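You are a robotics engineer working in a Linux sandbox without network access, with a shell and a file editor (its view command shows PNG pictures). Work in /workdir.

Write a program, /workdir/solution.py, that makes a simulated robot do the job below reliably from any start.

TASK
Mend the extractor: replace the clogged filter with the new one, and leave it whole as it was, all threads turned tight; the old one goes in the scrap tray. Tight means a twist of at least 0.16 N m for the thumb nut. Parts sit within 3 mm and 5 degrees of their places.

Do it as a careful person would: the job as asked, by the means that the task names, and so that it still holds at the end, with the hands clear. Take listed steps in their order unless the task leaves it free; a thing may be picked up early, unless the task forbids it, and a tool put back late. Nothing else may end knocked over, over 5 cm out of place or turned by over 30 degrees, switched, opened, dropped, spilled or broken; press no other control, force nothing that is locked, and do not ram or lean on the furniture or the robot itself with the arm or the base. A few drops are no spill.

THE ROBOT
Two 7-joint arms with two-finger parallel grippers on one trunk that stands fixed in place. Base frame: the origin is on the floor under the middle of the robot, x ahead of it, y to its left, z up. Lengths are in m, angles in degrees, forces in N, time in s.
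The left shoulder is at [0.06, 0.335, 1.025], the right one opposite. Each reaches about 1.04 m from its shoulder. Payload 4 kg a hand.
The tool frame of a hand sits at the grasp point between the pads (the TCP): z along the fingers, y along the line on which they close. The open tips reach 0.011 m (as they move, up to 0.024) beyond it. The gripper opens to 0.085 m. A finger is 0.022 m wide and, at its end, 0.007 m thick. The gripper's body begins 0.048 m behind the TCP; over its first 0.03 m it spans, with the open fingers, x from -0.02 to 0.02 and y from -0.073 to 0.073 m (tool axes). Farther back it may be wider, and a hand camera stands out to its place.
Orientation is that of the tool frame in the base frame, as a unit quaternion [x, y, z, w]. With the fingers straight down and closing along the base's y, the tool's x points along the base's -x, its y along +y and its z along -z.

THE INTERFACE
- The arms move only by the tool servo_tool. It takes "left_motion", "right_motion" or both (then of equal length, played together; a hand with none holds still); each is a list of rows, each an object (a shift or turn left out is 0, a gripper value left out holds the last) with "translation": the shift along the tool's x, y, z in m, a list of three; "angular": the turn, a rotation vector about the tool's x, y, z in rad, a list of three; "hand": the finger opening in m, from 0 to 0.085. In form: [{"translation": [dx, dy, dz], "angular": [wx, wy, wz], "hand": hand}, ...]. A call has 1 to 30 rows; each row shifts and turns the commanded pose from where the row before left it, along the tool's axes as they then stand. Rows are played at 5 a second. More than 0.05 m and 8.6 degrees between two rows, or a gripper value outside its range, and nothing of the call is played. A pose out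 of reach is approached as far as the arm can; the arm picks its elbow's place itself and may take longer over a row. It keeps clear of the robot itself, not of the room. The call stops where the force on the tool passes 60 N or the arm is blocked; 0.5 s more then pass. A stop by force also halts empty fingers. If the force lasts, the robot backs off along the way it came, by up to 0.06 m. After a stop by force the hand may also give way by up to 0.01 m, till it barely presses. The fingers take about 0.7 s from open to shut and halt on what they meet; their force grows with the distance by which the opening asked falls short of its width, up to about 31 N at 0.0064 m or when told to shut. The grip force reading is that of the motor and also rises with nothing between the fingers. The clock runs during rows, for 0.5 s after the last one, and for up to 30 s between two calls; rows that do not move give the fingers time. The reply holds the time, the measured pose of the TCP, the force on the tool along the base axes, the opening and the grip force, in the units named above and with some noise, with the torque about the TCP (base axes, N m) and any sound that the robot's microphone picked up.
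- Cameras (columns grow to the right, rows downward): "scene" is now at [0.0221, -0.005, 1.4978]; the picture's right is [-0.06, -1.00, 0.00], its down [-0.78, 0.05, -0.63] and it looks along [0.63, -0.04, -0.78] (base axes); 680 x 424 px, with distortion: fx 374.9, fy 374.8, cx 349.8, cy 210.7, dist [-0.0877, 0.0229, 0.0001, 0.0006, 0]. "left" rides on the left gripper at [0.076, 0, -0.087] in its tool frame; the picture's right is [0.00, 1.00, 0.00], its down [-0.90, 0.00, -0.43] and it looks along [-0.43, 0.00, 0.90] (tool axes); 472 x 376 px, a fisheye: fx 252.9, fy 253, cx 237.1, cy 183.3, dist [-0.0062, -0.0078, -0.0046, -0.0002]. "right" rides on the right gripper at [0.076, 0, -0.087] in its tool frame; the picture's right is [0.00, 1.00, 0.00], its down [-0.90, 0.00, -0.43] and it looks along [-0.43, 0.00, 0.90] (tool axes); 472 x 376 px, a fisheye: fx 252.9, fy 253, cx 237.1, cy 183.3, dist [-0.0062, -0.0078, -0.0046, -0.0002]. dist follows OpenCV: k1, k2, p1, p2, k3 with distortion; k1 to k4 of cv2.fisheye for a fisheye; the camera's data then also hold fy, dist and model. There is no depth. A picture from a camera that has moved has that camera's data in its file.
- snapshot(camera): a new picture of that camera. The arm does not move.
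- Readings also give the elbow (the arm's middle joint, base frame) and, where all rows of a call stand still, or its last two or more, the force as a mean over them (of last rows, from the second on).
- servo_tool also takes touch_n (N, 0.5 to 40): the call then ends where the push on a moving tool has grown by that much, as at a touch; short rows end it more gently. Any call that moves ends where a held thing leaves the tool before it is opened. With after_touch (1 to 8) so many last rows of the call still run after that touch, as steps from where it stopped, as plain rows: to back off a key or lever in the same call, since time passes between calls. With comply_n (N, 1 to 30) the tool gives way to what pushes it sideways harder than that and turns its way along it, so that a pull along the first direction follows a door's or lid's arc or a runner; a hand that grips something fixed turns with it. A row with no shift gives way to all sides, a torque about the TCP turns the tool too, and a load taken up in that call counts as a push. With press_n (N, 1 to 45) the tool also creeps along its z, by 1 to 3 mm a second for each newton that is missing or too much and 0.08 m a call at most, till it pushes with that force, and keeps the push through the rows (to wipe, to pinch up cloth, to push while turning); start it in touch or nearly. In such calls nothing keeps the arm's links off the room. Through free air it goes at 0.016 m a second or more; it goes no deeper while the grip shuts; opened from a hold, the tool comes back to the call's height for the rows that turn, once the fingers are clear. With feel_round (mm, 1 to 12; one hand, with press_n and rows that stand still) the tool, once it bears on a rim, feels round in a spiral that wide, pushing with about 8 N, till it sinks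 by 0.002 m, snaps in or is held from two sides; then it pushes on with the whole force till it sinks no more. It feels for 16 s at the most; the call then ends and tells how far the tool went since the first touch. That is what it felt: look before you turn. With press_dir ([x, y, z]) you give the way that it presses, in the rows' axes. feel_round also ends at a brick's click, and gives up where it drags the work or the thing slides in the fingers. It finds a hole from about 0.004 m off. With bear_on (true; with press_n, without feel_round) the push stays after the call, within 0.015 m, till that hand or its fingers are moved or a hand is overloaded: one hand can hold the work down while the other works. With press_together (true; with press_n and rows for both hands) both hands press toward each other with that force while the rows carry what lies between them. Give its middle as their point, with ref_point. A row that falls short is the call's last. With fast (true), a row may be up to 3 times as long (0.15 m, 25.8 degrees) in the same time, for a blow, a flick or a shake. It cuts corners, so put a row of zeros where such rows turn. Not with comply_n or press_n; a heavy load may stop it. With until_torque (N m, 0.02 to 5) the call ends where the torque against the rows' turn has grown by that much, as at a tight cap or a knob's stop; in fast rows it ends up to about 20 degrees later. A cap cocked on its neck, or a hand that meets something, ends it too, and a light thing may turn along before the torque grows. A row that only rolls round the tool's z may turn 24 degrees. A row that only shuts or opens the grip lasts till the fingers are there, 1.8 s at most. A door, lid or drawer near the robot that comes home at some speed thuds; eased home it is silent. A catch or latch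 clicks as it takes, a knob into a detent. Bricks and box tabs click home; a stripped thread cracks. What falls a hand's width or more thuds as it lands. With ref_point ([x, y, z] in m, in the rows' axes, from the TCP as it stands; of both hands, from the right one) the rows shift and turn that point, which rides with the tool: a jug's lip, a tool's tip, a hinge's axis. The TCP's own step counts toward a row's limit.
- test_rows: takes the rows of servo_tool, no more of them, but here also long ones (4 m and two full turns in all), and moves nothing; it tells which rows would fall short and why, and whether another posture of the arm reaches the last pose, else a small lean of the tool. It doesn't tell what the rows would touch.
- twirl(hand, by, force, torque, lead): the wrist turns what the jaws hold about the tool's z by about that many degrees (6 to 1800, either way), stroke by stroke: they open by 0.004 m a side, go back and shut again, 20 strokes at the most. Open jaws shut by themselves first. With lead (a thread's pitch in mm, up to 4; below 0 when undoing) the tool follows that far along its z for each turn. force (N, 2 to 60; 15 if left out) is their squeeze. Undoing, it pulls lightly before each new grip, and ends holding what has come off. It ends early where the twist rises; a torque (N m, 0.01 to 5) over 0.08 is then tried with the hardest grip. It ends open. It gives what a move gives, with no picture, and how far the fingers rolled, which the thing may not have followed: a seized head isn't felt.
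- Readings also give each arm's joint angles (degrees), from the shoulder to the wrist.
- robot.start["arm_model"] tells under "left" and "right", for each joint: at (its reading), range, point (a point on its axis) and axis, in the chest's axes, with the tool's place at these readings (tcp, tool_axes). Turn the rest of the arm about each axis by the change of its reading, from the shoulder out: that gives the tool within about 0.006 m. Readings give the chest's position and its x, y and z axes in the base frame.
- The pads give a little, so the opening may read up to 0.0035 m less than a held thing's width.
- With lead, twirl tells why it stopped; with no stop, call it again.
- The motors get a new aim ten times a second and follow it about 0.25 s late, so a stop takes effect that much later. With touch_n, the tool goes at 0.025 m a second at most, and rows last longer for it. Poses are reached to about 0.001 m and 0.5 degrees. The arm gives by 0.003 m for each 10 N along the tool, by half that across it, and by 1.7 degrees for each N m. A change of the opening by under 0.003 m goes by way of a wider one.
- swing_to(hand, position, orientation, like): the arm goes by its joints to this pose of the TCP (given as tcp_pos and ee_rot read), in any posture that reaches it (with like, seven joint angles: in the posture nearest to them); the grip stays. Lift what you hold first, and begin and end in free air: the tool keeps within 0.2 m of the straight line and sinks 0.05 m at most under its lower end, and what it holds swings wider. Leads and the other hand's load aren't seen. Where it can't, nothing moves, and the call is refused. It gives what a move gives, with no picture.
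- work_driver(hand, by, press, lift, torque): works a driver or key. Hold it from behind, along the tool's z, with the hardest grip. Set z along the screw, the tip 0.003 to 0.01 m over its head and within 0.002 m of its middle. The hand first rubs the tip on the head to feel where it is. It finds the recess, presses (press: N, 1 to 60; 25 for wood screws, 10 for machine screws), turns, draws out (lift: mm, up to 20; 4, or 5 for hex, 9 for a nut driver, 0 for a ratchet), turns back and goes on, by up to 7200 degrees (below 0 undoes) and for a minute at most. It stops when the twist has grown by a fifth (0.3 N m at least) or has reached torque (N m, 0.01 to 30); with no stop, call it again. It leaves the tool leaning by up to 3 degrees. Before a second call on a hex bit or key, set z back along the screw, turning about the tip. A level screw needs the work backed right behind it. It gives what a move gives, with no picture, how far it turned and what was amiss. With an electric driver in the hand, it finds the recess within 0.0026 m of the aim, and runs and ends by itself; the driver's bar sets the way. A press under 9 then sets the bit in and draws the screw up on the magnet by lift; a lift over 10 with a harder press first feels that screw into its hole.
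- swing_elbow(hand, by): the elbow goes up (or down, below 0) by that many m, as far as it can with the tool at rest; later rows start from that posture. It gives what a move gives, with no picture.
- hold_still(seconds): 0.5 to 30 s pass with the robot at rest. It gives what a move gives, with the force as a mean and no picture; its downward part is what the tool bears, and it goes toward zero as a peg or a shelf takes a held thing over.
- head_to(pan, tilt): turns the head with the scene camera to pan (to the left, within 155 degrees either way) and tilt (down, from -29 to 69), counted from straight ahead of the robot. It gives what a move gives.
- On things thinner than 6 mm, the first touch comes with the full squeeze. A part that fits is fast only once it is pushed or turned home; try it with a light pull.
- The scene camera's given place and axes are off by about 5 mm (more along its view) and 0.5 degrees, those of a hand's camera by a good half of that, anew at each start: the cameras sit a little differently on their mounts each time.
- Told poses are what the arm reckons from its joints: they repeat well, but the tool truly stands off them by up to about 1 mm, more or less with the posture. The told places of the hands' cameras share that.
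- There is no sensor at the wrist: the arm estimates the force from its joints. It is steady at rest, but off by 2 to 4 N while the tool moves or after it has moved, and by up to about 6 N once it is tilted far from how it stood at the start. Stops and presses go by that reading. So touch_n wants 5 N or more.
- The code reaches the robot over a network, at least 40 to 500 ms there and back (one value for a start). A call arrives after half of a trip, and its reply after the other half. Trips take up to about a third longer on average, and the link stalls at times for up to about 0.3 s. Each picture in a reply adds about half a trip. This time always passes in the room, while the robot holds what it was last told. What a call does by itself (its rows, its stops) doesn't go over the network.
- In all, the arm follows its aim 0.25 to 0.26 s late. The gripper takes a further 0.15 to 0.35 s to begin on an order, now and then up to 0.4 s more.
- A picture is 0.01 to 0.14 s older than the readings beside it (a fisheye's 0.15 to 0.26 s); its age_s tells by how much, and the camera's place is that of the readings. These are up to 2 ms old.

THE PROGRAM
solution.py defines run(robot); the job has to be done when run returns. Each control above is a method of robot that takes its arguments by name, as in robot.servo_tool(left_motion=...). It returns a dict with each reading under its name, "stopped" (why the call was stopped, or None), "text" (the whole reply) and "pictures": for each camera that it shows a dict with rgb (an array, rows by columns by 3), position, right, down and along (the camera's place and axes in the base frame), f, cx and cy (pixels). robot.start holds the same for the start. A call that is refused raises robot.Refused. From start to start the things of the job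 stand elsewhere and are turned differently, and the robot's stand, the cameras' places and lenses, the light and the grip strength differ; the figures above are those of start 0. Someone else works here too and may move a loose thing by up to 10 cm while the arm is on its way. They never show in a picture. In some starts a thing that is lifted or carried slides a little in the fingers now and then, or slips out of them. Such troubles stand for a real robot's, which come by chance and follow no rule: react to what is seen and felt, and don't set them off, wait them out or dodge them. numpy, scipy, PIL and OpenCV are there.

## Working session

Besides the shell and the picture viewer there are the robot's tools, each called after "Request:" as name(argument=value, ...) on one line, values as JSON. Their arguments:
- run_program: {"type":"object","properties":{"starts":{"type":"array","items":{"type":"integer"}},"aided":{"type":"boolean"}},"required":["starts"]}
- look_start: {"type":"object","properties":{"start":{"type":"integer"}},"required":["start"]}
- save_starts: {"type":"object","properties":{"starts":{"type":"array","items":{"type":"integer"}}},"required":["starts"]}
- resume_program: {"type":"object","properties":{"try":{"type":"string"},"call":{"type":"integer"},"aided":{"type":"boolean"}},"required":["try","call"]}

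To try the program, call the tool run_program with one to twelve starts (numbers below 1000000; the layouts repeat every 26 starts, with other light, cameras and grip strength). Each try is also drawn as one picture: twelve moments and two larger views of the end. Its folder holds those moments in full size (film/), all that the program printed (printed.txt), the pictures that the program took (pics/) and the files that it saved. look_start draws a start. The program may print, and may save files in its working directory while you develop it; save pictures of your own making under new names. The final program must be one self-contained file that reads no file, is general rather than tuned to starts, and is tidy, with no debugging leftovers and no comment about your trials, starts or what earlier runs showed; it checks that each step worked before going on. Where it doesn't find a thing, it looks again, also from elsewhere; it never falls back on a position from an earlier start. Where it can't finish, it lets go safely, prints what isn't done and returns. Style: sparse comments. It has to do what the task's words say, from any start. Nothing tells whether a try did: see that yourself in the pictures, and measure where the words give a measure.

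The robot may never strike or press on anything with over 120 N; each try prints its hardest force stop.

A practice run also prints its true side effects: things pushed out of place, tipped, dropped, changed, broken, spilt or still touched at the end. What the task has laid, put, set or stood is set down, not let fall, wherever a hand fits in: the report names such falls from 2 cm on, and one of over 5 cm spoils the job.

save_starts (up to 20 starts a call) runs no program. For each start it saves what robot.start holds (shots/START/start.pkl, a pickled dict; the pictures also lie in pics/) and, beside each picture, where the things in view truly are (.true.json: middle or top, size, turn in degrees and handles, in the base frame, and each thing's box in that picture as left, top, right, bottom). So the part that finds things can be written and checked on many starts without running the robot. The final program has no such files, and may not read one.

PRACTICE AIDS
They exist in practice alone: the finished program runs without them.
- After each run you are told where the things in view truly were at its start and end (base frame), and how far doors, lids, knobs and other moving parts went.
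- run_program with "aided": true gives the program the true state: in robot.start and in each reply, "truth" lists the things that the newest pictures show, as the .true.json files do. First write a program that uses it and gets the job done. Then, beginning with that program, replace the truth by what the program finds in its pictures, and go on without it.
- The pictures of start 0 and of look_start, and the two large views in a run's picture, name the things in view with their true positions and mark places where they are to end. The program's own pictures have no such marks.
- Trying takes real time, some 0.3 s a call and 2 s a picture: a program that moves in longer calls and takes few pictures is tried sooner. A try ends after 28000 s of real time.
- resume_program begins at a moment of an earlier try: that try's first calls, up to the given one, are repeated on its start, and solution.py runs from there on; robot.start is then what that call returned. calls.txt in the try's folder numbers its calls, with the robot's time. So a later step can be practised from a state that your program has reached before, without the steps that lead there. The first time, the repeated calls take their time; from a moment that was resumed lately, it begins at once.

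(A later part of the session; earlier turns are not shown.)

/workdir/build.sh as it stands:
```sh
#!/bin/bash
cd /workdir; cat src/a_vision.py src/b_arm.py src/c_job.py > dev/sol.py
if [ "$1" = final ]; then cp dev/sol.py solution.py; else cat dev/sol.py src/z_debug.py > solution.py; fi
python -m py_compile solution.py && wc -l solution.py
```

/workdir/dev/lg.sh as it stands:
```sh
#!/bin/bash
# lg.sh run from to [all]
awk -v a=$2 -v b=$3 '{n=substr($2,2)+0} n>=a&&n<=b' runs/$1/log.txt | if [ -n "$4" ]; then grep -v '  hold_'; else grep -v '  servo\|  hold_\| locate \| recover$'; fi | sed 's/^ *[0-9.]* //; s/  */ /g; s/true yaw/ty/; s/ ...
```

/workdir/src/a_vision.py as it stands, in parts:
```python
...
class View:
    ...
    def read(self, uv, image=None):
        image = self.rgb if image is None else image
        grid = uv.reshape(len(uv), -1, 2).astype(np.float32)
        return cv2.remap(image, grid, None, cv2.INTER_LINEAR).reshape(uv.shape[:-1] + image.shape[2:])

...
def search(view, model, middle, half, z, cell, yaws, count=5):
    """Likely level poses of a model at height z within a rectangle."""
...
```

```bash
cd /workdir; cat > dev/t43.py <<'E'
import glob,re
for f in sorted(glob.glob('runs/01[45]*/log.txt')):
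    L=open(f).read().split('\n'); cur=None
    for l in L:
        if re.search(r'#\d+ unscrew',l): cur=[f[5:16],l.split()[3]]
        elif cur is not None:
            m=re.search(r'sight thumb nut \[.*?, .*?, (.*?)\].*ERR (\[.*?\]) true yaw (\S+)',l)
            if m: cur.append(m.group(3)); err=m.group(2); z=m.group(1)
            if 'twirl' in l:
                print(*cur,err,z,re.search(r"rolled', (\S+)\)",l).group(1),'HARD' if 'hard' in l else ''); cur=None
E
python dev/t43.py; W=200 dev/lg.sh 015_start13 76 100 all | grep -v ' sight guard' | cut -c1-150
```

```text
014_start0/ left -90.0 -90.0 29.0 149.0 -15.0 [0.2, 0.4, -0.2] 845.8 -280.0 
014_start0/ right -90.0 -90.0 30.0 148.0 -13.0 [0.1, -0.4, -0.3] 845.7 -260.0 
014_start1/ left -90.0 -90.0 30.0 147.0 -14.0 [-1.0, -0.4, -0.2] 845.8 -280.0 
014_start1/ right -89.0 -89.0 28.0 147.0 -14.0 [0.1, -0.7, 0.3] 846.3 -260.0 
014_start10 left -90.0 -90.0 31.0 152.0 -10.0 [-0.5, 0.4, -0.4] 845.6 -260.0 
014_start10 right -90.0 -90.0 29.0 148.0 -12.0 [-0.9, 1.4, 0.0] 846.0 -260.0 
014_start11 left -90.0 -90.0 29.0 146.0 -19.0 [0.0, -0.4, 0.3] 846.3 -290.0 
014_start11 right -89.0 -89.0 30.0 148.0 -15.0 [0.9, -0.3, 0.6] 846.6 -270.0 
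014_start2/ left -90.0 -90.0 30.0 149.0 -14.0 [0.7, 0.2, 0.5] 846.5 -250.0 
014_start2/ right -90.0 -90.0 29.0 148.0 -18.0 [0.0, -0.2, 0.8] 846.8 -250.0 
014_start22 left -90.0 -90.0 26.0 145.0 -15.0 [0.6, 0.0, -0.9] 845.1 -270.0 
014_start22 right -90.0 -90.0 28.0 146.0 -14.0 [-0.1, -0.4, -0.0] 846.0 -250.0 
014_start4/ left -90.0 -90.0 29.0 147.0 -14.0 [-0.1, -0.3, -0.2] 845.8 -250.0 
014_start4/ right -90.0 -90.0 29.0 147.0 -18.0 [0.1, -1.0, 0.4] 846.4 -250.0 
014_start5/ left -90.0 -90.0 27.0 147.0 -14.0 [-0.2, -0.4, 0.7] 846.7 -270.0 
014_start5/ right -90.0 -90.0 29.0 147.0 -18.0 [0.1, -1.0, 0.6] 846.6 -260.0 
014_start6/ left -90.0 -90.0 27.0 145.0 -15.0 [-0.7, 0.4, -0.3] 845.7 -260.0 
014_start6/ right -90.0 -90.0 29.0 149.0 -15.0 [-0.0, -0.6, -0.4] 845.6 -250.0 
014_start7/ left -90.0 -90.0 30.0 149.0 -12.0 [-0.2, 0.3, 0.1] 846.1 -250.0 
014_start7/ right -90.0 -90.0 31.0 151.0 -13.0 [-0.0, -0.6, 0.4] 846.4 -250.0 
014_start8/ left -90.0 -90.0 29.0 148.0 -14.0 [0.0, 0.4, -0.2] 845.8 -250.0 
014_start8/ right -90.0 -90.0 28.0 147.0 -18.0 [-0.0, 0.2, 0.8] 846.8 -250.0 
014_start9/ left -90.0 -90.0 29.0 148.0 -13.0 [-0.3, -0.4, 0.5] 846.5 -260.0 
014_start9/ right -90.0 -90.0 29.0 149.0 -14.0 [1.0, -0.1, 0.7] 846.7 -260.0 
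015_start12 right -90.0 -90.0 30.0 148.0 -14.0 [-0.6, -0.3, -0.7] 845.3 -270.0 
015_start12 right -90.0 -90.0 28.0 147.0 -15.0 [-1.0, -1.1, -0.8] 845.2 -270.0 
015_start13 left -90.0 -90.0 26.0 146.0 -18.0 [-1.3, -0.5, 0.3] 846.3 -270.0 
015_start13 right -90.0 -90.0 29.0 149.0 -30.0 [1.0, -0.7, 0.6] 846.6 -526.0 HARD
015_start13 right -28.0 -28.0 -28.0 -28.0 -28.0 [1.4, -0.6, 0.4] 846.4 -273.0 HARD
015_start13 right -28.0 -28.0 -27.0 -27.0 -27.0 [1.4, -0.3, 0.3] 846.3 -479.0 HARD
015_start13 right -30.0 -30.0 -27.0 -27.0 -27.0 [1.6, -0.9, 0.2] 846.2 -509.0 
015_start14 left -90.0 -90.0 29.0 148.0 -13.0 [0.2, 0.4, 1.3] 847.3 -250.0 
015_start14 right -90.0 -90.0 30.0 148.0 -13.0 [-0.2, -0.3, 0.9] 846.9 -250.0 
015_start15 left -90.0 -90.0 28.0 146.0 -19.0 [0.1, 0.5, -0.4] 845.6 -250.0 
015_start15 right -90.0 -90.0 29.0 147.0 -17.0 [-0.4, -0.7, 0.8] 846.8 -250.0 
015_start17 left -90.0 -90.0 29.0 147.0 -14.0 [-0.8, -0.8, 0.3] 846.3 -260.0 
015_start17 right -90.0 -90.0 29.0 147.0 -15.0 [0.0, -0.3, 0.1] 846.1 -250.0 
015_start18 left -90.0 -90.0 29.0 149.0 -13.0 [0.7, -0.7, 0.4] 846.4 -260.0 
015_start18 right -90.0 -90.0 29.0 148.0 -13.0 [0.0, -0.8, 0.5] 846.5 -260.0 
015_start19 left -90.0 -90.0 30.0 150.0 -19.0 [-0.3, 0.7, -0.1] 845.9 -280.0 
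015_start19 right -90.0 -90.0 29.0 148.0 -15.0 [-1.5, -0.2, -0.4] 845.6 -270.0 
015_start20 left -90.0 -90.0 30.0 149.0 -14.0 [-0.4, 0.3, 0.1] 846.1 -270.0 
015_start20 right -90.0 -90.0 30.0 150.0 -12.0 [-0.1, -1.0, 0.5] 846.5 -260.0 
015_start21 left -90.0 -90.0 29.0 148.0 -21.0 [0.2, -0.0, 0.7] 846.7 -270.0 
015_start21 right -90.0 -90.0 27.0 147.0 -20.0 [0.5, -0.6, 0.8] 846.8 -270.0 
015_start23 left -90.0 -90.0 30.0 147.0 -19.0 [0.4, -0.1, 1.2] 847.2 -280.0 
015_start23 left -89.0 -89.0 33.0 151.0 -11.0 [0.3, -0.8, 1.6] 847.6 -250.0 
015_start24 left -90.0 -90.0 26.0 144.0 -18.0 [-0.3, -0.2, 0.1] 846.1 -270.0 
015_start24 right -90.0 -90.0 29.0 148.0 -22.0 [-0.3, -0.3, 0.4] 846.4 -260.0 
015_start25 right -90.0 -90.0 29.0 148.0 -13.0 [0.9, -0.5, 0.4] 846.4 -250.0 
015_start25 right -90.0 -90.0 30.0 150.0 -18.0 [0.4, -0.1, 0.2] 846.2 -250.0 
#78 servo r 5 [649.8, -78.8, 846.5] q3,7 -11.3 62.0 f [0.1, -0.8, 0.9] tz -0.18 gap 0.038 0.1 
#80 sight nut [648.9, -78.4, 840.2] y-0.0 t0.0 ['0.89/1.00'] others ['0.38', '0.32'] 9 ERR [0.9, -0.4, 0.2] ty -90.0 tilt 0
#81 servo r 9 {'touch_n': 7} [650.2, -78.4, 827.7] q3,7 -11.3 61.8 f [-0.2, -1.4, 0.1] tz -0.11 gap 0.038 0.1 
#82 servo r 10 [650.0, -78.2, 827.6] q3,7 63.0 -107.1 f [-0.3, 0.2, 0.8] tz -0.09 gap 0.038 0.0 
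#84 sight nut [649.7, -78.9, 840.8] y-0.0 t0.0 ['0.80/1.00'] others ['0.45', '0.42'] 18 ERR [1.7, -0.9, 0.8] ty -90.0 tilt 0
#85 servo r 26 [649.6, -78.4, 829.2] q3,7 63.4 -106.8 f [-0.2, -1.5, 0.7] tz 0.02 gap 0.0384 0.0 
#86 servo r 26 [649.8, -78.9, 830.2] q3,7 52.7 -110.7 f [0.2, -0.6, 1.1] tz 0.01 gap 0.038 0.0 
#87 servo r 26 [649.6, -77.9, 830.9] q3,7 58.2 -108.8 f [0.1, -0.9, 0.9] tz 0.02 gap 0.0376 0.0 
#89 sight nut [650.5, -79.5, 843.3] y0.0 t0.0 ['0.82/1.00'] others ['0.42', '0.41'] 18 ERR [1.5, -1.5, 1.3] ty 29.0 tilt 0
#90 servo r 3 [650.7, -79.4, 829.8] q3,7 58.0 -108.5 f [-1.0, -1.4, 0.3] tz -0.06 gap 0.0376 0.1 
#91 servo r 26 [650.9, -79.4, 830.9] q3,7 58.3 -109.0 f [0.1, 0.0, 0.9] tz -0.08 gap 0.0384 0.0 
#92 servo r 26 [651.1, -79.2, 831.9] q3,7 58.6 -109.0 f [-0.8, -0.2, 0.3] tz -0.08 gap 0.038 0.0 
#93 servo r 3 [650.1, -80.0, 832.5] q3,7 58.5 -108.3 f [0.5, 0.1, 0.0] tz -0.04 gap 0.038 0.1 
#94 servo r 3 [650.5, -79.9, 831.6] q3,7 58.2 -108.5 f [-1.1, -1.1, 0.7] tz -0.2 gap 0.038 0.2 
#95 servo r 26 [650.8, -79.5, 833.1] q3,7 58.4 -108.6 f [-0.6, -1.2, 1.0] tz -0.01 gap 0.0384 0.1 
#97 sight nut [651.4, -80.2, 845.7] y-0.0 t0.0 ['0.85/1.00'] others ['0.47', '0.40'] 18 ERR [1.4, -1.2, 0.7] ty 149.0 tilt 0
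#98 servo r 26 [650.9, -79.4, 834.0] q3,7 58.6 -108.6 f [-0.2, -1.3, 1.0] tz 0.17 gap 0.0384 0.0 
#99 servo r 3 [651.2, -80.3, 833.8] q3,7 58.4 -108.3 f [-0.3, -0.1, 1.2] tz -0.05 gap 0.0384 0.0 
#100 servo r 26 [650.5, -79.9, 834.4] q3,7 58.5 -108.6 f [0.0, -1.0, 0.6] tz -0.12 gap 0.038 0.2 
```

```bash
cd /workdir; sed -n 98,104p runs/015_start13/calls.txt; cat > solution.py <<'E'
import numpy as np
def run(robot):
    def show(tag, r):
        print(tag, r['right_tcp_pos'], r['right_contact_force'], r['right_torque'], r['right_finger_gap'], r['stopped'], r.get('heard'))
    def nut():
        r = robot.snapshot(camera='right')
        print('   ', [(t['centre'], t['yaw'], t.get('tilt')) for t in r['truth'] if t['name'] == 'thumb nut'])
    def mv(tag, rows, **k): r = robot.servo_tool(right_motion=rows, **k); show(tag, r); return r
    nut()
    mv('shut', [{'hand': 0.0}])
    for i in range(6):
        mv('up1', [{'translation': [0, 0, -0.001]}, {}, {}, {}]); nut()
E
```

```text
98 332.8 s servo_tool
99 334.2 s servo_tool
100 344.8 s servo_tool
101 346.5 s servo_tool
102 347.5 s servo_tool
103 347.9 s snapshot
104 349.5 s servo_tool
```

Request:
resume_program(try="015_start13", call=101, aided=true)

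```text
start 13: the program ran to its end; ended at 363 s after 14 calls; force stops 0; side effects: fx nut1 is still touched; picture: runs/016_start13/film.png
truly, at the start (base frame, m): new filter middle [0.588, -0.224, 0.752], turned 73.0 degrees; filter guard middle [0.648, -0.005, 0.83], turned -90.0 degrees; thumb nut middle [0.648, 0.068, 0.831], turned -90.0 degrees; thumb nut middle [0.648, -0.078, 0.831], turned -90.0 degrees; clogged filter middle [0.648, -0.005, 0.804], turned -90.0 degrees; scrap top [0.61, 0.203, 0.744], turned -100.0 degrees; scrap tray middle [0.61, 0.203, 0.755], turned -100.0 degrees; fume extractor middle [0.648, -0.005, 0.787], turned -90.0 degrees
truly, at the end (base frame, m): new filter middle [0.588, -0.224, 0.752], turned 73.0 degrees; filter guard middle [0.649, -0.006, 0.83], turned -89.0 degrees; thumb nut middle [0.533, 0.091, 0.749], turned 41.0 degrees; thumb nut middle [0.65, -0.079, 0.843], turned -30.0 degrees; clogged filter middle [0.649, -0.006, 0.804], turned -89.0 degrees; scrap top [0.61, 0.203, 0.744], turned -100.0 degrees; fume extractor middle [0.649, -0.006, 0.787], turned -89.0 degrees; leaflet middle [0.893, -0.055, 0.873], turned -75.0 degrees; green lead middle [0.523, 0.472, 0.742]; scrap tray middle [0.61, 0.203, 0.755], turned -100.0 degrees; green plug middle [0.501, 0.594, 0.746], turned -86.0 degrees; red lead middle [0.623, 0.472, 0.742]; green plug middle [0.545, 0.594, 0.746], turned -98.0 degrees; pink mailer left inner wall middle [0.598, -0.44, 0.741], turned to -0.0 degrees (shut 90.0, open 0.0); red plug middle [0.601, 0.594, 0.746], turned -82.0 degrees; red plug middle [0.645, 0.594, 0.746], turned -96.0 degrees
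truly, parts that move: pink mailer left front ear turns from 90 (shut) to 0 (open) degrees: -0 at the start, -0 to -0 on the way, -0 at the end; pink mailer left inner wall turns from 90 (shut) to 0 (open) degrees: -0 at the start, -0 to -0 on the way, -0 at the end; pink mailer left wall top turns from 90 (shut) to 0 (open) degrees: -0 at the start, -0 to -0 on the way, -0 at the end; pink mailer left outer wall turns from 90 (shut) to 0 (open) degrees: -0 at the start, -0 to -0 on the way, -0 at the end; pink mailer front wall turns from 90 (shut) to 0 (open) degrees: 0 at the start, 0 to 0 on the way, 0 at the end; pink mailer left back ear turns from 90 (shut) to 0 (open) degrees: 0 at the start, 0 to 0 on the way, 0 at the end
    [([0.533, 0.091, 0.749], 41.0, 0), ([0.65, -0.079, 0.837], -30.0, 0)]
shut [0.6514, -0.0803, 0.8586] [1.3, 0.0, 0.8] [0.06, 0.02, -0.04] 0.026 None None
up1 [0.6514, -0.0803, 0.8587] [0.8, -0.4, 1.3] [0.02, 0.16, -0.1] 0.026 None None
    [([0.533, 0.091, 0.749], 41.0, 0), ([0.65, -0.079, 0.839], -30.0, 0)]
up1 [0.6514, -0.0804, 0.8604] [-0.4, 0.3, 1.1] [-0.05, -0.15, 0.11] 0.026 None None
    [([0.533, 0.091, 0.749], 41.0, 0), ([0.65, -0.079, 0.838], -30.0, 0)]
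up1 [0.6513, -0.0804, 0.8612] [-0.7, -0.9, 0.2] [0.29, -0.21, 0.07] 0.026 None None
    [([0.533, 0.091, 0.749], 41.0, 0), ([0.65, -0.079, 0.84], -30.0, 0)]
up1 [0.6512, -0.0803, 0.8622] [0.4, 0.6, -0.5] [-0.02, -0.03, -0.01] 0.026 None None
    [([0.533, 0.091, 0.749], 41.0, 0), ([0.65, -0.079, 0.84], -30.0, 0)]
up1 [0.6512, -0.0804, 0.8636] [0.5, 0.4, -0.3] [0.01, -0.12, -0.01] 0.026 None None
    [([0.533, 0.091, 0.749], 41.0, 0), ([0.65, -0.079, 0.842], -30.0, 0)]
up1 [0.651, -0.0803, 0.8643] [0.1, -1.3, -1.1] [0.29, -0.1, 0.15] 0.026 None None
    [([0.533, 0.091, 0.749], 41.0, 0), ([0.65, -0.079, 0.843], -30.0, 0)]
```

```bash
cd /workdir; cat > solution.py <<'E'
import numpy as np
def run(robot):
    def show(tag, r):
        print(tag, r['right_tcp_pos'], r['right_contact_force'], r['right_torque'], r['right_finger_gap'], r['stopped'], r.get('heard'))
    def nut():
        r = robot.snapshot(camera='right')
        print('   ', [(t['name'][:6], t['centre'], t['yaw'], t.get('tilt')) for t in r['truth'] if t['name'] in ('thumb nut', 'fume extractor')])
    def mv(tag, rows, **k): r = robot.servo_tool(right_motion=rows, **k); show(tag, r); return r
    nut()
    mv('shut', [{'hand': 0.0}])
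    r = mv('up', [{'translation': [0, 0, -0.004]}] * 3 + [{}], touch_n=7); nut()
    show('hold', robot.hold_still(seconds=1))
    mv('up', [{'translation': [0, 0, -0.004]}] * 3 + [{}], touch_n=7); nut()
    show('hold', robot.hold_still(seconds=1))
E
```

```text
(no output)
```

Request:
resume_program(try="015_start13", call=97, aided=true)

```text
start 13: the program ran to its end; ended at 332 s after 8 calls; force stops 0; side effects: fx nut1 is still touched; picture: runs/017_start13/film.png
truly, at the start (base frame, m): new filter middle [0.588, -0.224, 0.752], turned 73.0 degrees; filter guard middle [0.648, -0.005, 0.83], turned -90.0 degrees; thumb nut middle [0.648, 0.068, 0.831], turned -90.0 degrees; thumb nut middle [0.648, -0.078, 0.831], turned -90.0 degrees; clogged filter middle [0.648, -0.005, 0.804], turned -90.0 degrees; scrap top [0.61, 0.203, 0.744], turned -100.0 degrees; scrap tray middle [0.61, 0.203, 0.755], turned -100.0 degrees; fume extractor middle [0.648, -0.005, 0.787], turned -90.0 degrees
truly, at the end (base frame, m): new filter middle [0.588, -0.224, 0.752], turned 73.0 degrees; filter guard middle [0.648, -0.006, 0.83], turned -89.0 degrees; thumb nut middle [0.533, 0.091, 0.749], turned 41.0 degrees; thumb nut middle [0.649, -0.079, 0.836], turned 147.0 degrees; clogged filter middle [0.648, -0.006, 0.804], turned -89.0 degrees; scrap top [0.61, 0.203, 0.744], turned -100.0 degrees; fume extractor middle [0.648, -0.006, 0.787], turned -89.0 degrees; leaflet middle [0.893, -0.055, 0.873], turned -75.0 degrees; scrap tray middle [0.61, 0.203, 0.755], turned -100.0 degrees; green lead middle [0.523, 0.472, 0.742]; green plug middle [0.501, 0.594, 0.746], turned -86.0 degrees; red lead middle [0.623, 0.472, 0.742];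 green plug middle [0.545, 0.594, 0.746], turned -98.0 degrees; pink mailer left inner wall middle [0.598, -0.44, 0.741], turned to -0.0 degrees (shut 90.0, open 0.0); red plug middle [0.601, 0.594, 0.746], turned -82.0 degrees; red plug middle [0.645, 0.594, 0.746], turned -96.0 degrees
truly, parts that move: pink mailer left front ear turns from 90 (shut) to 0 (open) degrees: -0 at the start, -0 to -0 on the way, -0 at the end; pink mailer left inner wall turns from 90 (shut) to 0 (open) degrees: -0 at the start, -0 to -0 on the way, -0 at the end; pink mailer left wall top turns from 90 (shut) to 0 (open) degrees: -0 at the start, -0 to -0 on the way, -0 at the end; pink mailer left outer wall turns from 90 (shut) to 0 (open) degrees: -0 at the start, -0 to -0 on the way, -0 at the end; pink mailer front wall turns from 90 (shut) to 0 (open) degrees: 0 at the start, 0 to 0 on the way, 0 at the end; pink mailer left back ear turns from 90 (shut) to 0 (open) degrees: 0 at the start, 0 to 0 on the way, 0 at the end
    [('thumb ', [0.533, 0.091, 0.749], 41.0, 0), ('thumb ', [0.65, -0.079, 0.836], 149.0, 0), ('fume e', [0.648, -0.006, 0.787], -89.0, 0)]
shut [0.6508, -0.0801, 0.8571] [1.2, 0.4, 0.7] [-0.17, -0.02, 0.1] 0.0256 None None
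up [0.6501, -0.0803, 0.8571] [-2.7, -0.7, 1.2] [0.03, -0.27, -0.12] 0.0256 stopped in row 3 (right hand): the force on the tool changed by as much as was asked; the commanded pose now lies on the row's line, as far along as the tool got None
    [('thumb ', [0.533, 0.091, 0.749], 41.0, 0), ('thumb ', [0.649, -0.079, 0.836], 149.0, 0), ('fume e', [0.648, -0.006, 0.787], -89.0, 0)]
hold [0.65, -0.0803, 0.8571] [-3.0, -1.5, 0.6] [-0.05, -0.43, -0.17] 0.0253 None None
up [0.6503, -0.0803, 0.8572] [-1.6, -1.7, 0.1] [0.18, -0.27, -0.17] 0.0253 stopped in row 3 (right hand): the force on the tool changed by as much as was asked; the commanded pose now lies on the row's line, as far along as the tool got None
    [('thumb ', [0.533, 0.091, 0.749], 41.0, 0), ('thumb ', [0.649, -0.079, 0.836], 148.0, 0), ('fume e', [0.648, -0.006, 0.787], -89.0, 0)]
hold [0.6503, -0.0803, 0.8571] [0.5, -0.6, 0.7] [0.05, -0.16, -0.19] 0.0253 None None
```

```bash
cd /workdir; grep -n "slipped" runs/01[2345]*/log.txt | grep '!!' | cut -c1-150; for r in $(grep -l "nut slipped" runs/01[2345]*/log.txt); do echo == $r; grep -m1 -B9 "nut slipped" $r | cut -c1-230 | sed 's/  */ /g'; done
```

```text
runs/014_start11/log.txt:113: 360.4 #120 !! hover Setback('the thumb nut slipped out of the fingers')
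runs/014_start2/log.txt:154: 423.9 #158 !! locate Setback('the clogged filter slipped out of the fingers')
runs/014_start9/log.txt:121: 379.1 #128 !! take_up Setback('the guard slipped out of the fingers')
runs/015_start12/log.txt:61: 200.1 #65 !! hover Setback('the thumb nut slipped out of the fingers')
runs/015_start19/log.txt:192: 442.7 #191 !! locate Setback('the new filter slipped out of the fingers')
runs/015_start21/log.txt:256: 582.1 #253 !! take_up Setback('the thumb nut slipped out of the fingers')
runs/015_start24/log.txt:221: 548.7 #220 !! take_up Setback('the guard slipped out of the fingers')
== runs/014_start11/log.txt
 339.2 #114 servo r 3 [599.1, -28.2, 833.1] q3,7 17.2 -80.1 f [0.6, -0.2, -0.6] tz 0.02 gap 0.0381 0.0 
 351.2 #115 twirl r 0 {'by': -720, 'force': 30, 'lead': -1.0} [597.9, -28.7, 838.9] q3,7 -43.1 160.0 f [0.8, 0.4, 0.5] tz -0.07 gap 0.0252 30.9 it has come off its thread and is still held [('fingers rolled', -270.0), ('stroke
 351.2 #115 take_up right thumb nut
 352.8 #116 servo r 5 {'touch_n': 7} [597.9, -28.3, 850.7] q3,7 -43.3 160.4 f [0.4, -0.8, -0.5] tz -0.06 gap 0.0252 31.1 
 354.1 #117 servo r 3 [597.9, -28.1, 875.4] q3,7 -43.8 161.3 f [1.2, -0.9, -1.1] tz 0.06 gap 0.0252 30.5 
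 355.0 #119 hold thumb nut change [-0.4, -0.1, 0.0] [0.0, 0.1, 0.0] 0.82 1 [598.4, -28.1, 888.4] y30.1 t0.3 ERR [0.4, -0.1, 0.4] true yaw -104.0 tilt 0
 355.0 #119 set_down right [553.9, -97.8, 758.1] y90.0 t0.0 
 355.0 #119 hover right [553.9, -97.8, 758.1] y90.0 t0.0 
 360.4 #120 servo r 22 [554.0, -97.4, 779.9] q3,7 -16.4 53.2 f [0.8, 0.5, 0.5] tz 0.05 gap 0.0 25.0 
 360.4 #120 !! hover Setback('the thumb nut slipped out of the fingers')
== runs/015_start12/log.txt
 176.1 #58 sight thumb nut [597.4, -32.3, 845.3] y0.0 t0.0 ['0.83/1.00'] others ['0.34', '0.33'] 9 ERR [-0.6, -0.3, -0.7] true yaw -14.0 tilt 0
 188.2 #59 twirl r 0 {'by': -720, 'force': 30, 'lead': -1.0} [596.7, -32.2, 838.2] q3,7 -39.0 162.0 f [1.1, -0.1, 1.0] tz -0.04 gap 0.0251 32.5 it has come off its thread and is still held [('fingers rolled', -270.0), ('stroke
 188.2 #59 take_up right thumb nut
 190.0 #60 servo r 5 {'touch_n': 7} [596.5, -32.6, 851.0] q3,7 -39.3 162.4 f [0.1, -0.2, -0.3] tz -0.02 gap 0.0251 32.9 
 191.3 #61 servo r 3 [596.1, -32.5, 874.6] q3,7 -39.8 163.1 f [0.6, -0.8, 0.1] tz -0.06 gap 0.0251 32.9 
 192.3 #63 hold thumb nut change [0.4, 0.1, 0.2] [-0.0, 0.3, 0.0] 0.82 1 [595.6, -32.6, 887.3] y30.1 t0.3 ERR [-1.4, -0.6, -0.7] true yaw -104.0 tilt 1
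 192.3 #63 set_down right [481.3, -183.4, 757.1] y90.0 t0.0 
 192.3 #63 hover right [481.3, -183.4, 757.1] y90.0 t0.0 
 198.8 #64 servo r 27 [481.3, -184.8, 788.7] q3,7 -2.6 23.9 f [0.5, 0.4, 0.4] tz -0.03 gap 0.0 26.8 stopped in row 27 (right hand): the held thing left the tool [('heard', 'thud, thud')]
 200.1 #65 !! hover Setback('the thumb nut slipped out of the fingers')
== runs/015_start21/log.txt
 568.6 #246 servo r 2 [439.4, -313.7, 765.7] q3,7 -13.0 73.2 f [0.3, -0.3, -0.8] tz 0.07 gap 0.0472 0.0 
 570.0 #247 servo r 3 [438.8, -314.8, 766.8] q3,7 -13.2 73.8 f [0.6, 0.1, -1.0] tz 0.16 gap 0.0472 0.1 
 571.4 #248 servo r 3 [439.1, -313.4, 766.2] q3,7 -12.9 73.0 f [1.0, 0.8, -0.1] tz 0.02 gap 0.0472 0.3 
 572.9 #249 servo r 3 [438.3, -314.9, 766.9] q3,7 -13.1 73.4 f [0.4, -0.4, 0.0] tz 0.09 gap 0.0472 0.0 
 575.9 #250 servo r 11 {'touch_n': 7} [438.5, -315.3, 743.5] q3,7 -11.2 72.0 f [1.5, 0.1, -0.2] tz 0.17 gap 0.0472 0.1 
 578.0 #251 servo r 1 [438.5, -314.3, 743.5] q3,7 -11.3 72.0 f [0.5, 0.7, 0.2] tz 0.08 gap 0.0256 38.7 
 578.0 #251 take_up right thumb nut
 579.7 #252 servo r 5 {'touch_n': 7} [438.1, -315.1, 754.8] q3,7 -10.8 74.1 f [0.4, -0.3, -0.6] tz 0.06 gap 0.0256 38.9 
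 582.1 #253 servo r 8 [438.1, -314.8, 878.0] q3,7 -16.9 79.4 f [0.3, 0.5, -0.4] tz 0.0 gap 0.0 31.8 [('heard', 'thud')]
 582.1 #253 !! take_up Setback('the thumb nut slipped out of the fingers')
```

```bash
cd /workdir; cat > solution.py <<'E'
import numpy as np
def run(robot):
    def show(tag, r):
        print(tag, r['clock'], r['right_tcp_pos'], r['right_finger_gap'], r['right_grip_force'], r['stopped'], r.get('heard'))
    def nut():
        r = robot.snapshot(camera='right')
        print('   ', r['clock'], [(t['centre'], t['yaw'], t.get('tilt')) for t in r['truth'] if t['name'] == 'thumb nut' and t['centre'][1] < -0.15])
    def mv(tag, rows, **k): r = robot.servo_tool(right_motion=rows, **k); show(tag, r); return r
    nut()
    for i in range(6):
        mv('up', [{'translation': [0, 0, -0.02]}]); nut()
    robot.hold_still(seconds=2); nut()
E
```

```text
(no output)
```

Request:
resume_program(try="015_start21", call=252, aided=true)

```text
start 21: the program crashed; ended at 580 s after 1 calls; force stops 0; side effects: fx nut1 is still touched; picture: runs/018_start21/film.png
truly, at the start (base frame, m): new filter middle [0.557, -0.276, 0.752], turned -35.0 degrees; filter guard middle [0.598, -0.055, 0.83], turned -90.0 degrees; thumb nut middle [0.598, 0.018, 0.831], turned -90.0 degrees; thumb nut middle [0.598, -0.128, 0.831], turned -90.0 degrees; clogged filter middle [0.598, -0.055, 0.804], turned -90.0 degrees; scrap top [0.589, 0.173, 0.744], turned -88.0 degrees; fume extractor middle [0.598, -0.055, 0.787], turned -90.0 degrees; scrap tray middle [0.589, 0.173, 0.755], turned -88.0 degrees; pink mailer left inner wall middle [0.548, -0.49, 0.741], turned to -0.0 degrees (shut 90.0, open 0.0); green lead middle [0.473, 0.422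, 0.742]; pink mailer left wall top middle [0.548, -0.52, 0.741], turned to -0.0 degrees (shut 90.0, open 0.0); red lead middle [0.573, 0.422, 0.742]; pink mailer left outer wall middle [0.548, -0.551, 0.741], turned to -0.0 degrees (shut 90.0, open 0.0); pink mailer left front ear middle [0.47, -0.559, 0.741], turned to -0.0 degrees (shut 90.0, open 0.0)
truly, at the end (base frame, m): new filter middle [0.598, -0.057, 0.804], turned -90.0 degrees; filter guard middle [0.598, -0.057, 0.83], turned -89.0 degrees; thumb nut middle [0.483, 0.043, 0.749], turned 39.0 degrees; thumb nut middle [0.438, -0.316, 0.761], turned 129.0 degrees; clogged filter middle [0.577, 0.171, 0.756], turned -88.0 degrees; scrap top [0.59, 0.173, 0.744], turned -88.0 degrees; pink mailer left inner wall middle [0.548, -0.49, 0.741], turned to -0.0 degrees (shut 90.0, open 0.0); pink mailer left wall top middle [0.548, -0.52, 0.741], turned to -0.0 degrees (shut 90.0, open 0.0); pink mailer left front ear middle [0.47, -0.559, 0.741], turned to -0.0 degrees (shut 90.0, open 0.0); pink mailer left outer wall middle [0.548, -0.551, 0.741], turned to -0.0 degrees (shut 90.0, open 0.0); green lead middle [0.473, 0.422, 0.742]; fume extractor middle [0.598, -0.056, 0.787], turned -90.0 degrees; pink mailer left back ear middle [0.626, -0.56, 0.741], turned to 0.0 degrees (shut 90.0, open 0.0); green plug middle [0.451, 0.544, 0.746], turned -86.0 degrees; red lead middle [0.573, 0.422, 0.742]; green plug middle [0.495, 0.544, 0.746], turned -98.0 degrees
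truly, parts that move: pink mailer left inner wall turns from 90 (shut) to 0 (open) degrees: -0 at the start, -0 to -0 on the way, -0 at the end; pink mailer left wall top turns from 90 (shut) to 0 (open) degrees: -0 at the start, -0 to -0 on the way, -0 at the end; pink mailer left outer wall turns from 90 (shut) to 0 (open) degrees: -0 at the start, -0 to -0 on the way, -0 at the end; pink mailer left front ear turns from 90 (shut) to 0 (open) degrees: -0 at the start, -0 to -0 on the way, -0 at the end; pink mailer left back ear turns from 90 (shut) to 0 (open) degrees: 0 at the start, 0 to 0 on the way, 0 at the end; pink mailer front wall turns from 90 (shut) to 0 (open) degrees: 0 at the start, 0 to 0 on the way, 0 at the end
Traceback (most recent call last):
  File "solution.py", line 9, in run
    nut()
    ~~~^^
  File "solution.py", line 7, in nut
    print('   ', r['clock'], [(t['centre'], t['yaw'], t.get('tilt')) for t in r['truth'] if t['name'] == 'thumb nut' and t['centre'][1] < -0.15])
                 ~^^^^^^^^^
KeyError: 'clock'
```

```bash
cd /workdir; cat > solution.py <<'E'
import numpy as np
def run(robot):
    def show(tag, r):
        print(tag, r['clock'], r['right_tcp_pos'], r['right_finger_gap'], r['right_grip_force'], r['stopped'], r.get('heard'))
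    def nut():
        r = robot.snapshot(camera='right')
        print('   ', [(t['centre'], t['yaw'], t.get('tilt')) for t in r['truth'] if t['name'] == 'thumb nut' and t['centre'][1] < -0.15])
    def mv(tag, rows, **k): r = robot.servo_tool(right_motion=rows, **k); show(tag, r); return r
    mv('up', [{'translation': [0, 0, -0.0175], 'hand': 0.0225}] + [{'translation': [0, 0, -0.0175]}] * 6 + [{}]); nut()
    robot.hold_still(seconds=2); nut()
E
```

```text
(no output)
```

Request:
resume_program(try="015_start21", call=252, aided=true)

```text
start 21: the program ran to its end; ended at 587 s after 4 calls; force stops 0; side effects: none; picture: runs/019_start21/film.png
truly, at the start (base frame, m): new filter middle [0.557, -0.276, 0.752], turned -35.0 degrees; filter guard middle [0.598, -0.055, 0.83], turned -90.0 degrees; thumb nut middle [0.598, 0.018, 0.831], turned -90.0 degrees; thumb nut middle [0.598, -0.128, 0.831], turned -90.0 degrees; clogged filter middle [0.598, -0.055, 0.804], turned -90.0 degrees; scrap top [0.589, 0.173, 0.744], turned -88.0 degrees; fume extractor middle [0.598, -0.055, 0.787], turned -90.0 degrees; scrap tray middle [0.589, 0.173, 0.755], turned -88.0 degrees; pink mailer left inner wall middle [0.548, -0.49, 0.741], turned to -0.0 degrees (shut 90.0, open 0.0); green lead middle [0.473, 0.422, 0.742]; pink mailer left wall top middle [0.548, -0.52, 0.741], turned to -0.0 degrees (shut 90.0, open 0.0); red lead middle [0.573, 0.422, 0.742]; pink mailer left outer wall middle [0.548, -0.551, 0.741], turned to -0.0 degrees (shut 90.0, open 0.0); pink mailer left front ear middle [0.47, -0.559, 0.741], turned to -0.0 degrees (shut 90.0, open 0.0)
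truly, at the end (base frame, m): new filter middle [0.598, -0.057, 0.804], turned -90.0 degrees; filter guard middle [0.598, -0.057, 0.83], turned -89.0 degrees; thumb nut middle [0.483, 0.043, 0.749], turned 39.0 degrees; thumb nut middle [0.465, -0.29, 0.749], turned 99.0 degrees; clogged filter middle [0.577, 0.171, 0.756], turned -88.0 degrees; scrap top [0.59, 0.173, 0.744], turned -88.0 degrees; pink mailer left inner wall middle [0.548, -0.49, 0.741], turned to -0.0 degrees (shut 90.0, open 0.0); pink mailer left wall top middle [0.548, -0.52, 0.741], turned to -0.0 degrees (shut 90.0, open 0.0); green lead middle [0.473, 0.422, 0.742]; pink mailer left front ear middle [0.47, -0.559, 0.741], turned to -0.0 degrees (shut 90.0, open 0.0); pink mailer left outer wall middle [0.548, -0.551, 0.741], turned to -0.0 degrees (shut 90.0, open 0.0); green plug middle [0.451, 0.544, 0.746], turned -86.0 degrees; red lead middle [0.573, 0.422, 0.742]; green plug middle [0.495, 0.544, 0.746], turned -98.0 degrees; fume extractor middle [0.598, -0.056, 0.787], turned -90.0 degrees; red plug middle [0.551, 0.544, 0.746], turned -82.0 degrees
truly, parts that move: pink mailer left inner wall turns from 90 (shut) to 0 (open) degrees: -0 at the start, -0 to -0 on the way, -0 at the end; pink mailer left wall top turns from 90 (shut) to 0 (open) degrees: -0 at the start, -0 to -0 on the way, -0 at the end; pink mailer left outer wall turns from 90 (shut) to 0 (open) degrees: -0 at the start, -0 to -0 on the way, -0 at the end; pink mailer left front ear turns from 90 (shut) to 0 (open) degrees: -0 at the start, -0 to -0 on the way, -0 at the end; pink mailer left back ear turns from 90 (shut) to 0 (open) degrees: 0 at the start, 0 to 0 on the way, 0 at the end
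up 582.9 [0.4388, -0.3143, 0.9024] 0.0232 0.0 stopped in row 8 (right hand): the held thing left the tool; the commanded pose is now the measured one thud
    [([0.465, -0.29, 0.749], 99.0, 180)]
    [([0.465, -0.29, 0.749], 99.0, 180)]
```

```bash
cd /workdir; ./build.sh; cat dev/t6.py; cat dev/t1.py | head -40; cat dev/top.py | head -30; ls shots
```

```text
1436 solution.py
import sys,pickle,time; sys.path[:0]=['dev']
from sol import *
from t1 import mont
class Fake:
    Refused=RuntimeError
ims=[]
for i in range(26):
    r=Fake(); r.start=pickle.load(open(f'shots/{i}/start.pkl','rb')); j=Job(r)
    j.overview=lambda pan=0: View(r.start['pictures']['scene'])
    try: j.survey()
    except Setback as e: print(i,e); continue
    j.nuts.sort(key=lambda n:-n.pose.p[1]); h=j.housing.pose.p
    j.guard_spot=next(j.free_spots(j.right,j.guard),None); out=[]
    def aside(arm,part,bound=None):
        g,w=j.grasp(arm,part,bound); arm.load,arm.width,arm.held=part,w,g.inv()@part.pose
        def sd(a,t,turns): part.pose=t; return True
        j.set_down=sd; j.put_aside(arm); arm.load=None
        return '%s %s'%(arm.side[0],np.round((part.pose.p-h)[:2]*1000).astype(int).tolist())
    try:
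        for n in j.nuts: a=j.nut_arm(n); out.append(aside(a,n)); n.on_stud=False
        out.append(aside(j.right,j.guard))
        for part,b in ((j.new,j.filter_seat()),(j.guard,j.housing.pose)):
            g,w=j.grasp(j.right,part,b); out.append('(%d lean %d)'%(j.right.heading(g.R),180-g.tilt))
    except Setback as e: out.append(str(e))
    print(i,*out)
    P,free=j.bench; im=np.repeat(np.uint8(free)[...,None]*120,3,2)
    for p,c in ((j.guard,(255,255,255)),(j.nuts[0],(0,128,255)),(j.nuts[1],(0,128,255))):
        im[(box_distance(P.reshape(-1,3),p.pose,p.half,1,-1)<0).reshape(free.shape)]=c
    ims.append(im[::-1,::-1][20:-10].copy())
mont(ims,6)
import sys, json, time, glob; sys.path[:0]=['src','dev']
from a_vision import *
from top import load
def V(f,gap=None):
    v=View(load(f))
    if gap is not None: v=v.without_fingers(gap)
    return v
def draw(v,model,pose,sc=2):
    im=cv2.resize(v.rgb[:,:,::-1].astype('u1'),None,fx=sc,fy=sc,interpolation=cv2.INTER_CUBIC)
    m=cv2.resize(v.open,None,fx=sc,fy=sc,interpolation=cv2.INTER_NEAREST)==0; im[m,0]=im[m,0]//2+60
    for u in v.project(pose@model(pose.inv()@v.camera.p)[:,:3]): cv2.circle(im,tuple(np.rint((u+0.5)*sc-0.5).astype(int)),1,(0,255,0),-1)
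    return im
def mont(ims,cols,out='dev/m.png'):
    ims=list(ims)
    h=max(i.shape[0] for i in ims); w=max(i.shape[1] for i in ims)
    ims=[cv2.copyMakeBorder(i,0,h-i.shape[0],0,w-i.shape[1],0) for i in ims]
    while len(ims)%cols: ims.append(ims[0]*0)
    cv2.imwrite(out,np.vstack([np.hstack(ims[i:i+cols]) for i in range(0,len(ims),cols)]))
def fmt(f): return '%s yaw %.2f tilt %.2f score %.2f seen %.2f'%(np.round(f.pose.p*1000,1).tolist(),f.pose.yaw,f.pose.tilt,f.score,f.seen)
FREE=[.02,.02,.005,.01,.01,.2]
if __name__=='__main__':
    R='runs/%03d_start0/pics/%s.png'
    C=[(3,'013_right',.085,guard_edges,.822),(3,'016_right',.085,guard_edges,.822),(3,'021_right',.085,guard_edges,.822),(7,'148_right',.045,guard_edges,.822),(7,'152_right',.045,guard_edges,.822),(4,'014_right',.045,guard_edges,.822),(7,'170_right',.045,guard_edges,.744),
    (7,'175_right',.085,housing_edges,.818),(7,'179_right',.085,housing_edges,.818),(8,'216_right',.085,housing_edges,.818),(8,'203_left',.008,housing_edges,.818),
    (3,'003_right',.085,filter_edges,.752),(3,'008_right',.085,filter_edges,.752),(8,'212_left',.03,filter_edges,.756),(8,'212_left',.03,tray_edges,.77)]
    ims=[]
    for r,n,g,m,z in C:
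        v=V(R%(r,n),g); t=time.time()
        mid=v.ground([237,190],z)
        fs=[fit(v,m,p,FREE) for p in search(v,m,mid,(.12,.12),z,.002,range(0,180,3))]
        f=max(fs,key=lambda f:f.score*f.seen**.3)
        print(r,n,m.__name__,fmt(f),[round(x.score,2) for x in fs],'%.1fs'%(time.time()-t))
        ims.append(draw(v,m,f.pose))
    mont(ims[:4]+ims[5:7],2); mont(ims[7:12]+ims[13:14],2,'dev/m2.png')
import pickle, json, numpy as np, cv2
def project(pic, P):
    P=np.asarray(P,float); d=P-pic['position']
    x,y,z=d@pic['right'],d@pic['down'],d@pic['along']
    k=pic['dist']
    if pic['model']=='fisheye':
        r=np.hypot(x,y)+1e-12; t=np.arctan2(r,z); t2=t*t
        s=t*(1+t2*(k[0]+t2*(k[1]+t2*(k[2]+t2*k[3]))))/r
        u,v=x*s,y*s
    else:
        a,b=x/z,y/z; r2=a*a+b*b; s=1+r2*(k[0]+r2*(k[1]+r2*k[4]))
        u=a*s+2*k[2]*a*b+k[3]*(r2+2*a*a); v=b*s+k[2]*(r2+2*b*b)+2*k[3]*a*b
    return np.stack([pic['cx']+pic['f']*u,pic['cy']+pic['fy']*v],-1)
def plan(pic,z,x0,x1,y0,y1,res):
    X,Y=np.meshgrid(np.arange(x1,x0,-res),np.arange(y1,y0,-res),indexing='ij')
    uv=project(pic,np.stack([X,Y,X*0+z],-1)).astype('f4')
    return cv2.remap(pic['rgb'],uv[...,0],uv[...,1],cv2.INTER_CUBIC)
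def load(f):
    pic=json.load(open(f[:-4]+'.json'))
    for k in ['position','right','down','along','dist']: pic[k]=np.array(pic[k])
    pic['rgb']=cv2.imread(f)[:,:,::-1].copy()
    return pic
if __name__=='__main__':
    ims=[]
    for i in range(0,26,2):
        s=pickle.load(open(f'shots/{i}/start.pkl','rb'))
        g=[t for t in json.load(open(f'shots/{i}/pics/000_scene.true.json'))['things'] if t['name']=='filter guard'][0]['centre']
        im=plan(s['pictures']['scene'],0.74,g[0]-0.3,g[0]+0.4,g[1]-0.55,g[1]+0.45,0.002)[:350,:500,::-1].copy()
        for a in range(0,350,50): cv2.line(im,(0,a),(499,a),(0,255,0),1)
        for a in range(25,500,50): cv2.line(im,(a,0),(a,349),(0,255,0),1)
0
1
10
11
12
13
14
15
16
17
18
19
2
20
21
22
23
24
25
3
4
5
6
7
8
9
```

View /workdir/runs/019_start21/film.png

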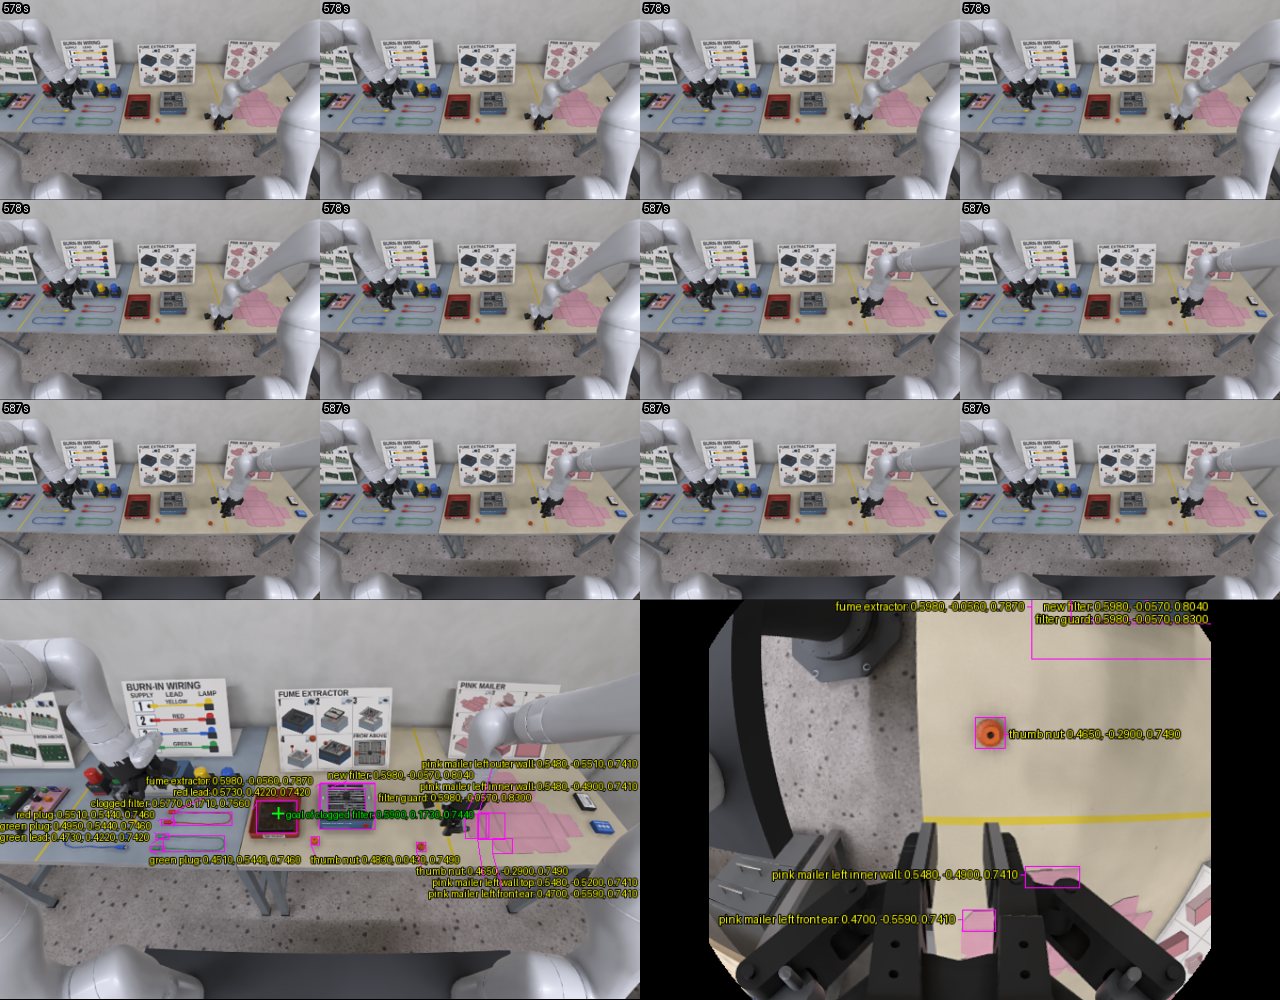

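```bash
cd /workdir; time OMP_NUM_THREADS=1 python dev/t6.py && echo done
```

```text
0 l [-116, 90] r [-44, -142] r [-156, -94] (-134 lean 7) (-90 lean 8)
1 l [-124, 50] r [-44, -142] r [-156, -126] (-47 lean 7) (-90 lean 8)
2 l [-116, 98] r [-116, -62] r [-140, -190] (-5 lean 8) (-90 lean 8)
3 l [-156, 82] r [20, -150] r [-148, -30] (-155 lean 7) (-90 lean 8)
4 l [-116, 66] r [-116, -62] r [-140, -190] (-5 lean 8) (-90 lean 8)
5 l [-116, 98] r [-116, -70] r [-124, -198] (-254 lean 7) (-90 lean 8)
6 l [-124, 90] r [4, -142] r [-156, -86] (-148 lean 7) (-90 lean 8)
7 l [-116, 98] r [-116, -70] r [-124, -198] (-232 lean 8) (-90 lean 8)
8 l [-132, 90] r [-44, -142] r [-156, -102] (-36 lean 8) (-90 lean 8)
9 l [-116, 98] r [-52, -142] r [-156, -86] (-170 lean 7) (-90 lean 8)
10 l [-124, 82] r [-132, -222] r [-156, -94] (-131 lean 7) (-90 lean 8)
11 l [-116, 98] r [-44, -142] r [-156, -142] (-88 lean 7) (-90 lean 8)
12 r [-116, -78] r [-124, -14] r [-116, -206] (-80 lean 8) (-90 lean 8)
13 l [-116, 90] r [-156, -166] r [-156, -38] (-107 lean 8) (-90 lean 8)
14 l [-124, 66] r [-132, -198] r [-156, -70] (-148 lean 7) (-90 lean 8)
15 l [-116, 74] r [-116, -54] r [-148, -182] (-129 lean 7) (-90 lean 8)
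16 l [-124, 50] l [-124, -14] r [-140, -190] (-171 lean 25) (-90 lean 26)
17 the extractor, the new filter and the scrap tray are not all to be seen
18 l [-116, 90] r [-140, -254] r [-164, -70] (-129 lean 7) (-90 lean 8)
19 l [-116, 98] r [-44, -142] r [-156, -94] (-116 lean 7) (-90 lean 8)
20 l [-148, 74] r [-148, -182] r [-156, -54] (-34 lean 8) (-90 lean 8)
21 l [-116, 98] r [-156, -198] r [-164, -70] (-34 lean 8) (-90 lean 8)
22 l [-116, 98] r [-116, -70] r [-108, -198] (-220 lean 13) (-90 lean 13)
23 l [-116, 98] l [-124, 34] r [-140, -190] (-72 lean 23) (-90 lean 23)
24 l [-124, 74] r [-116, -54] r [-148, -182] (-144 lean 8) (-90 lean 8)
25 r [-116, -78] r [-124, -14] r [-116, -206] (-92 lean 8) (-90 lean 8)
done
real	1m52.549s
user	1m37.973s
sys	0m13.817s
```

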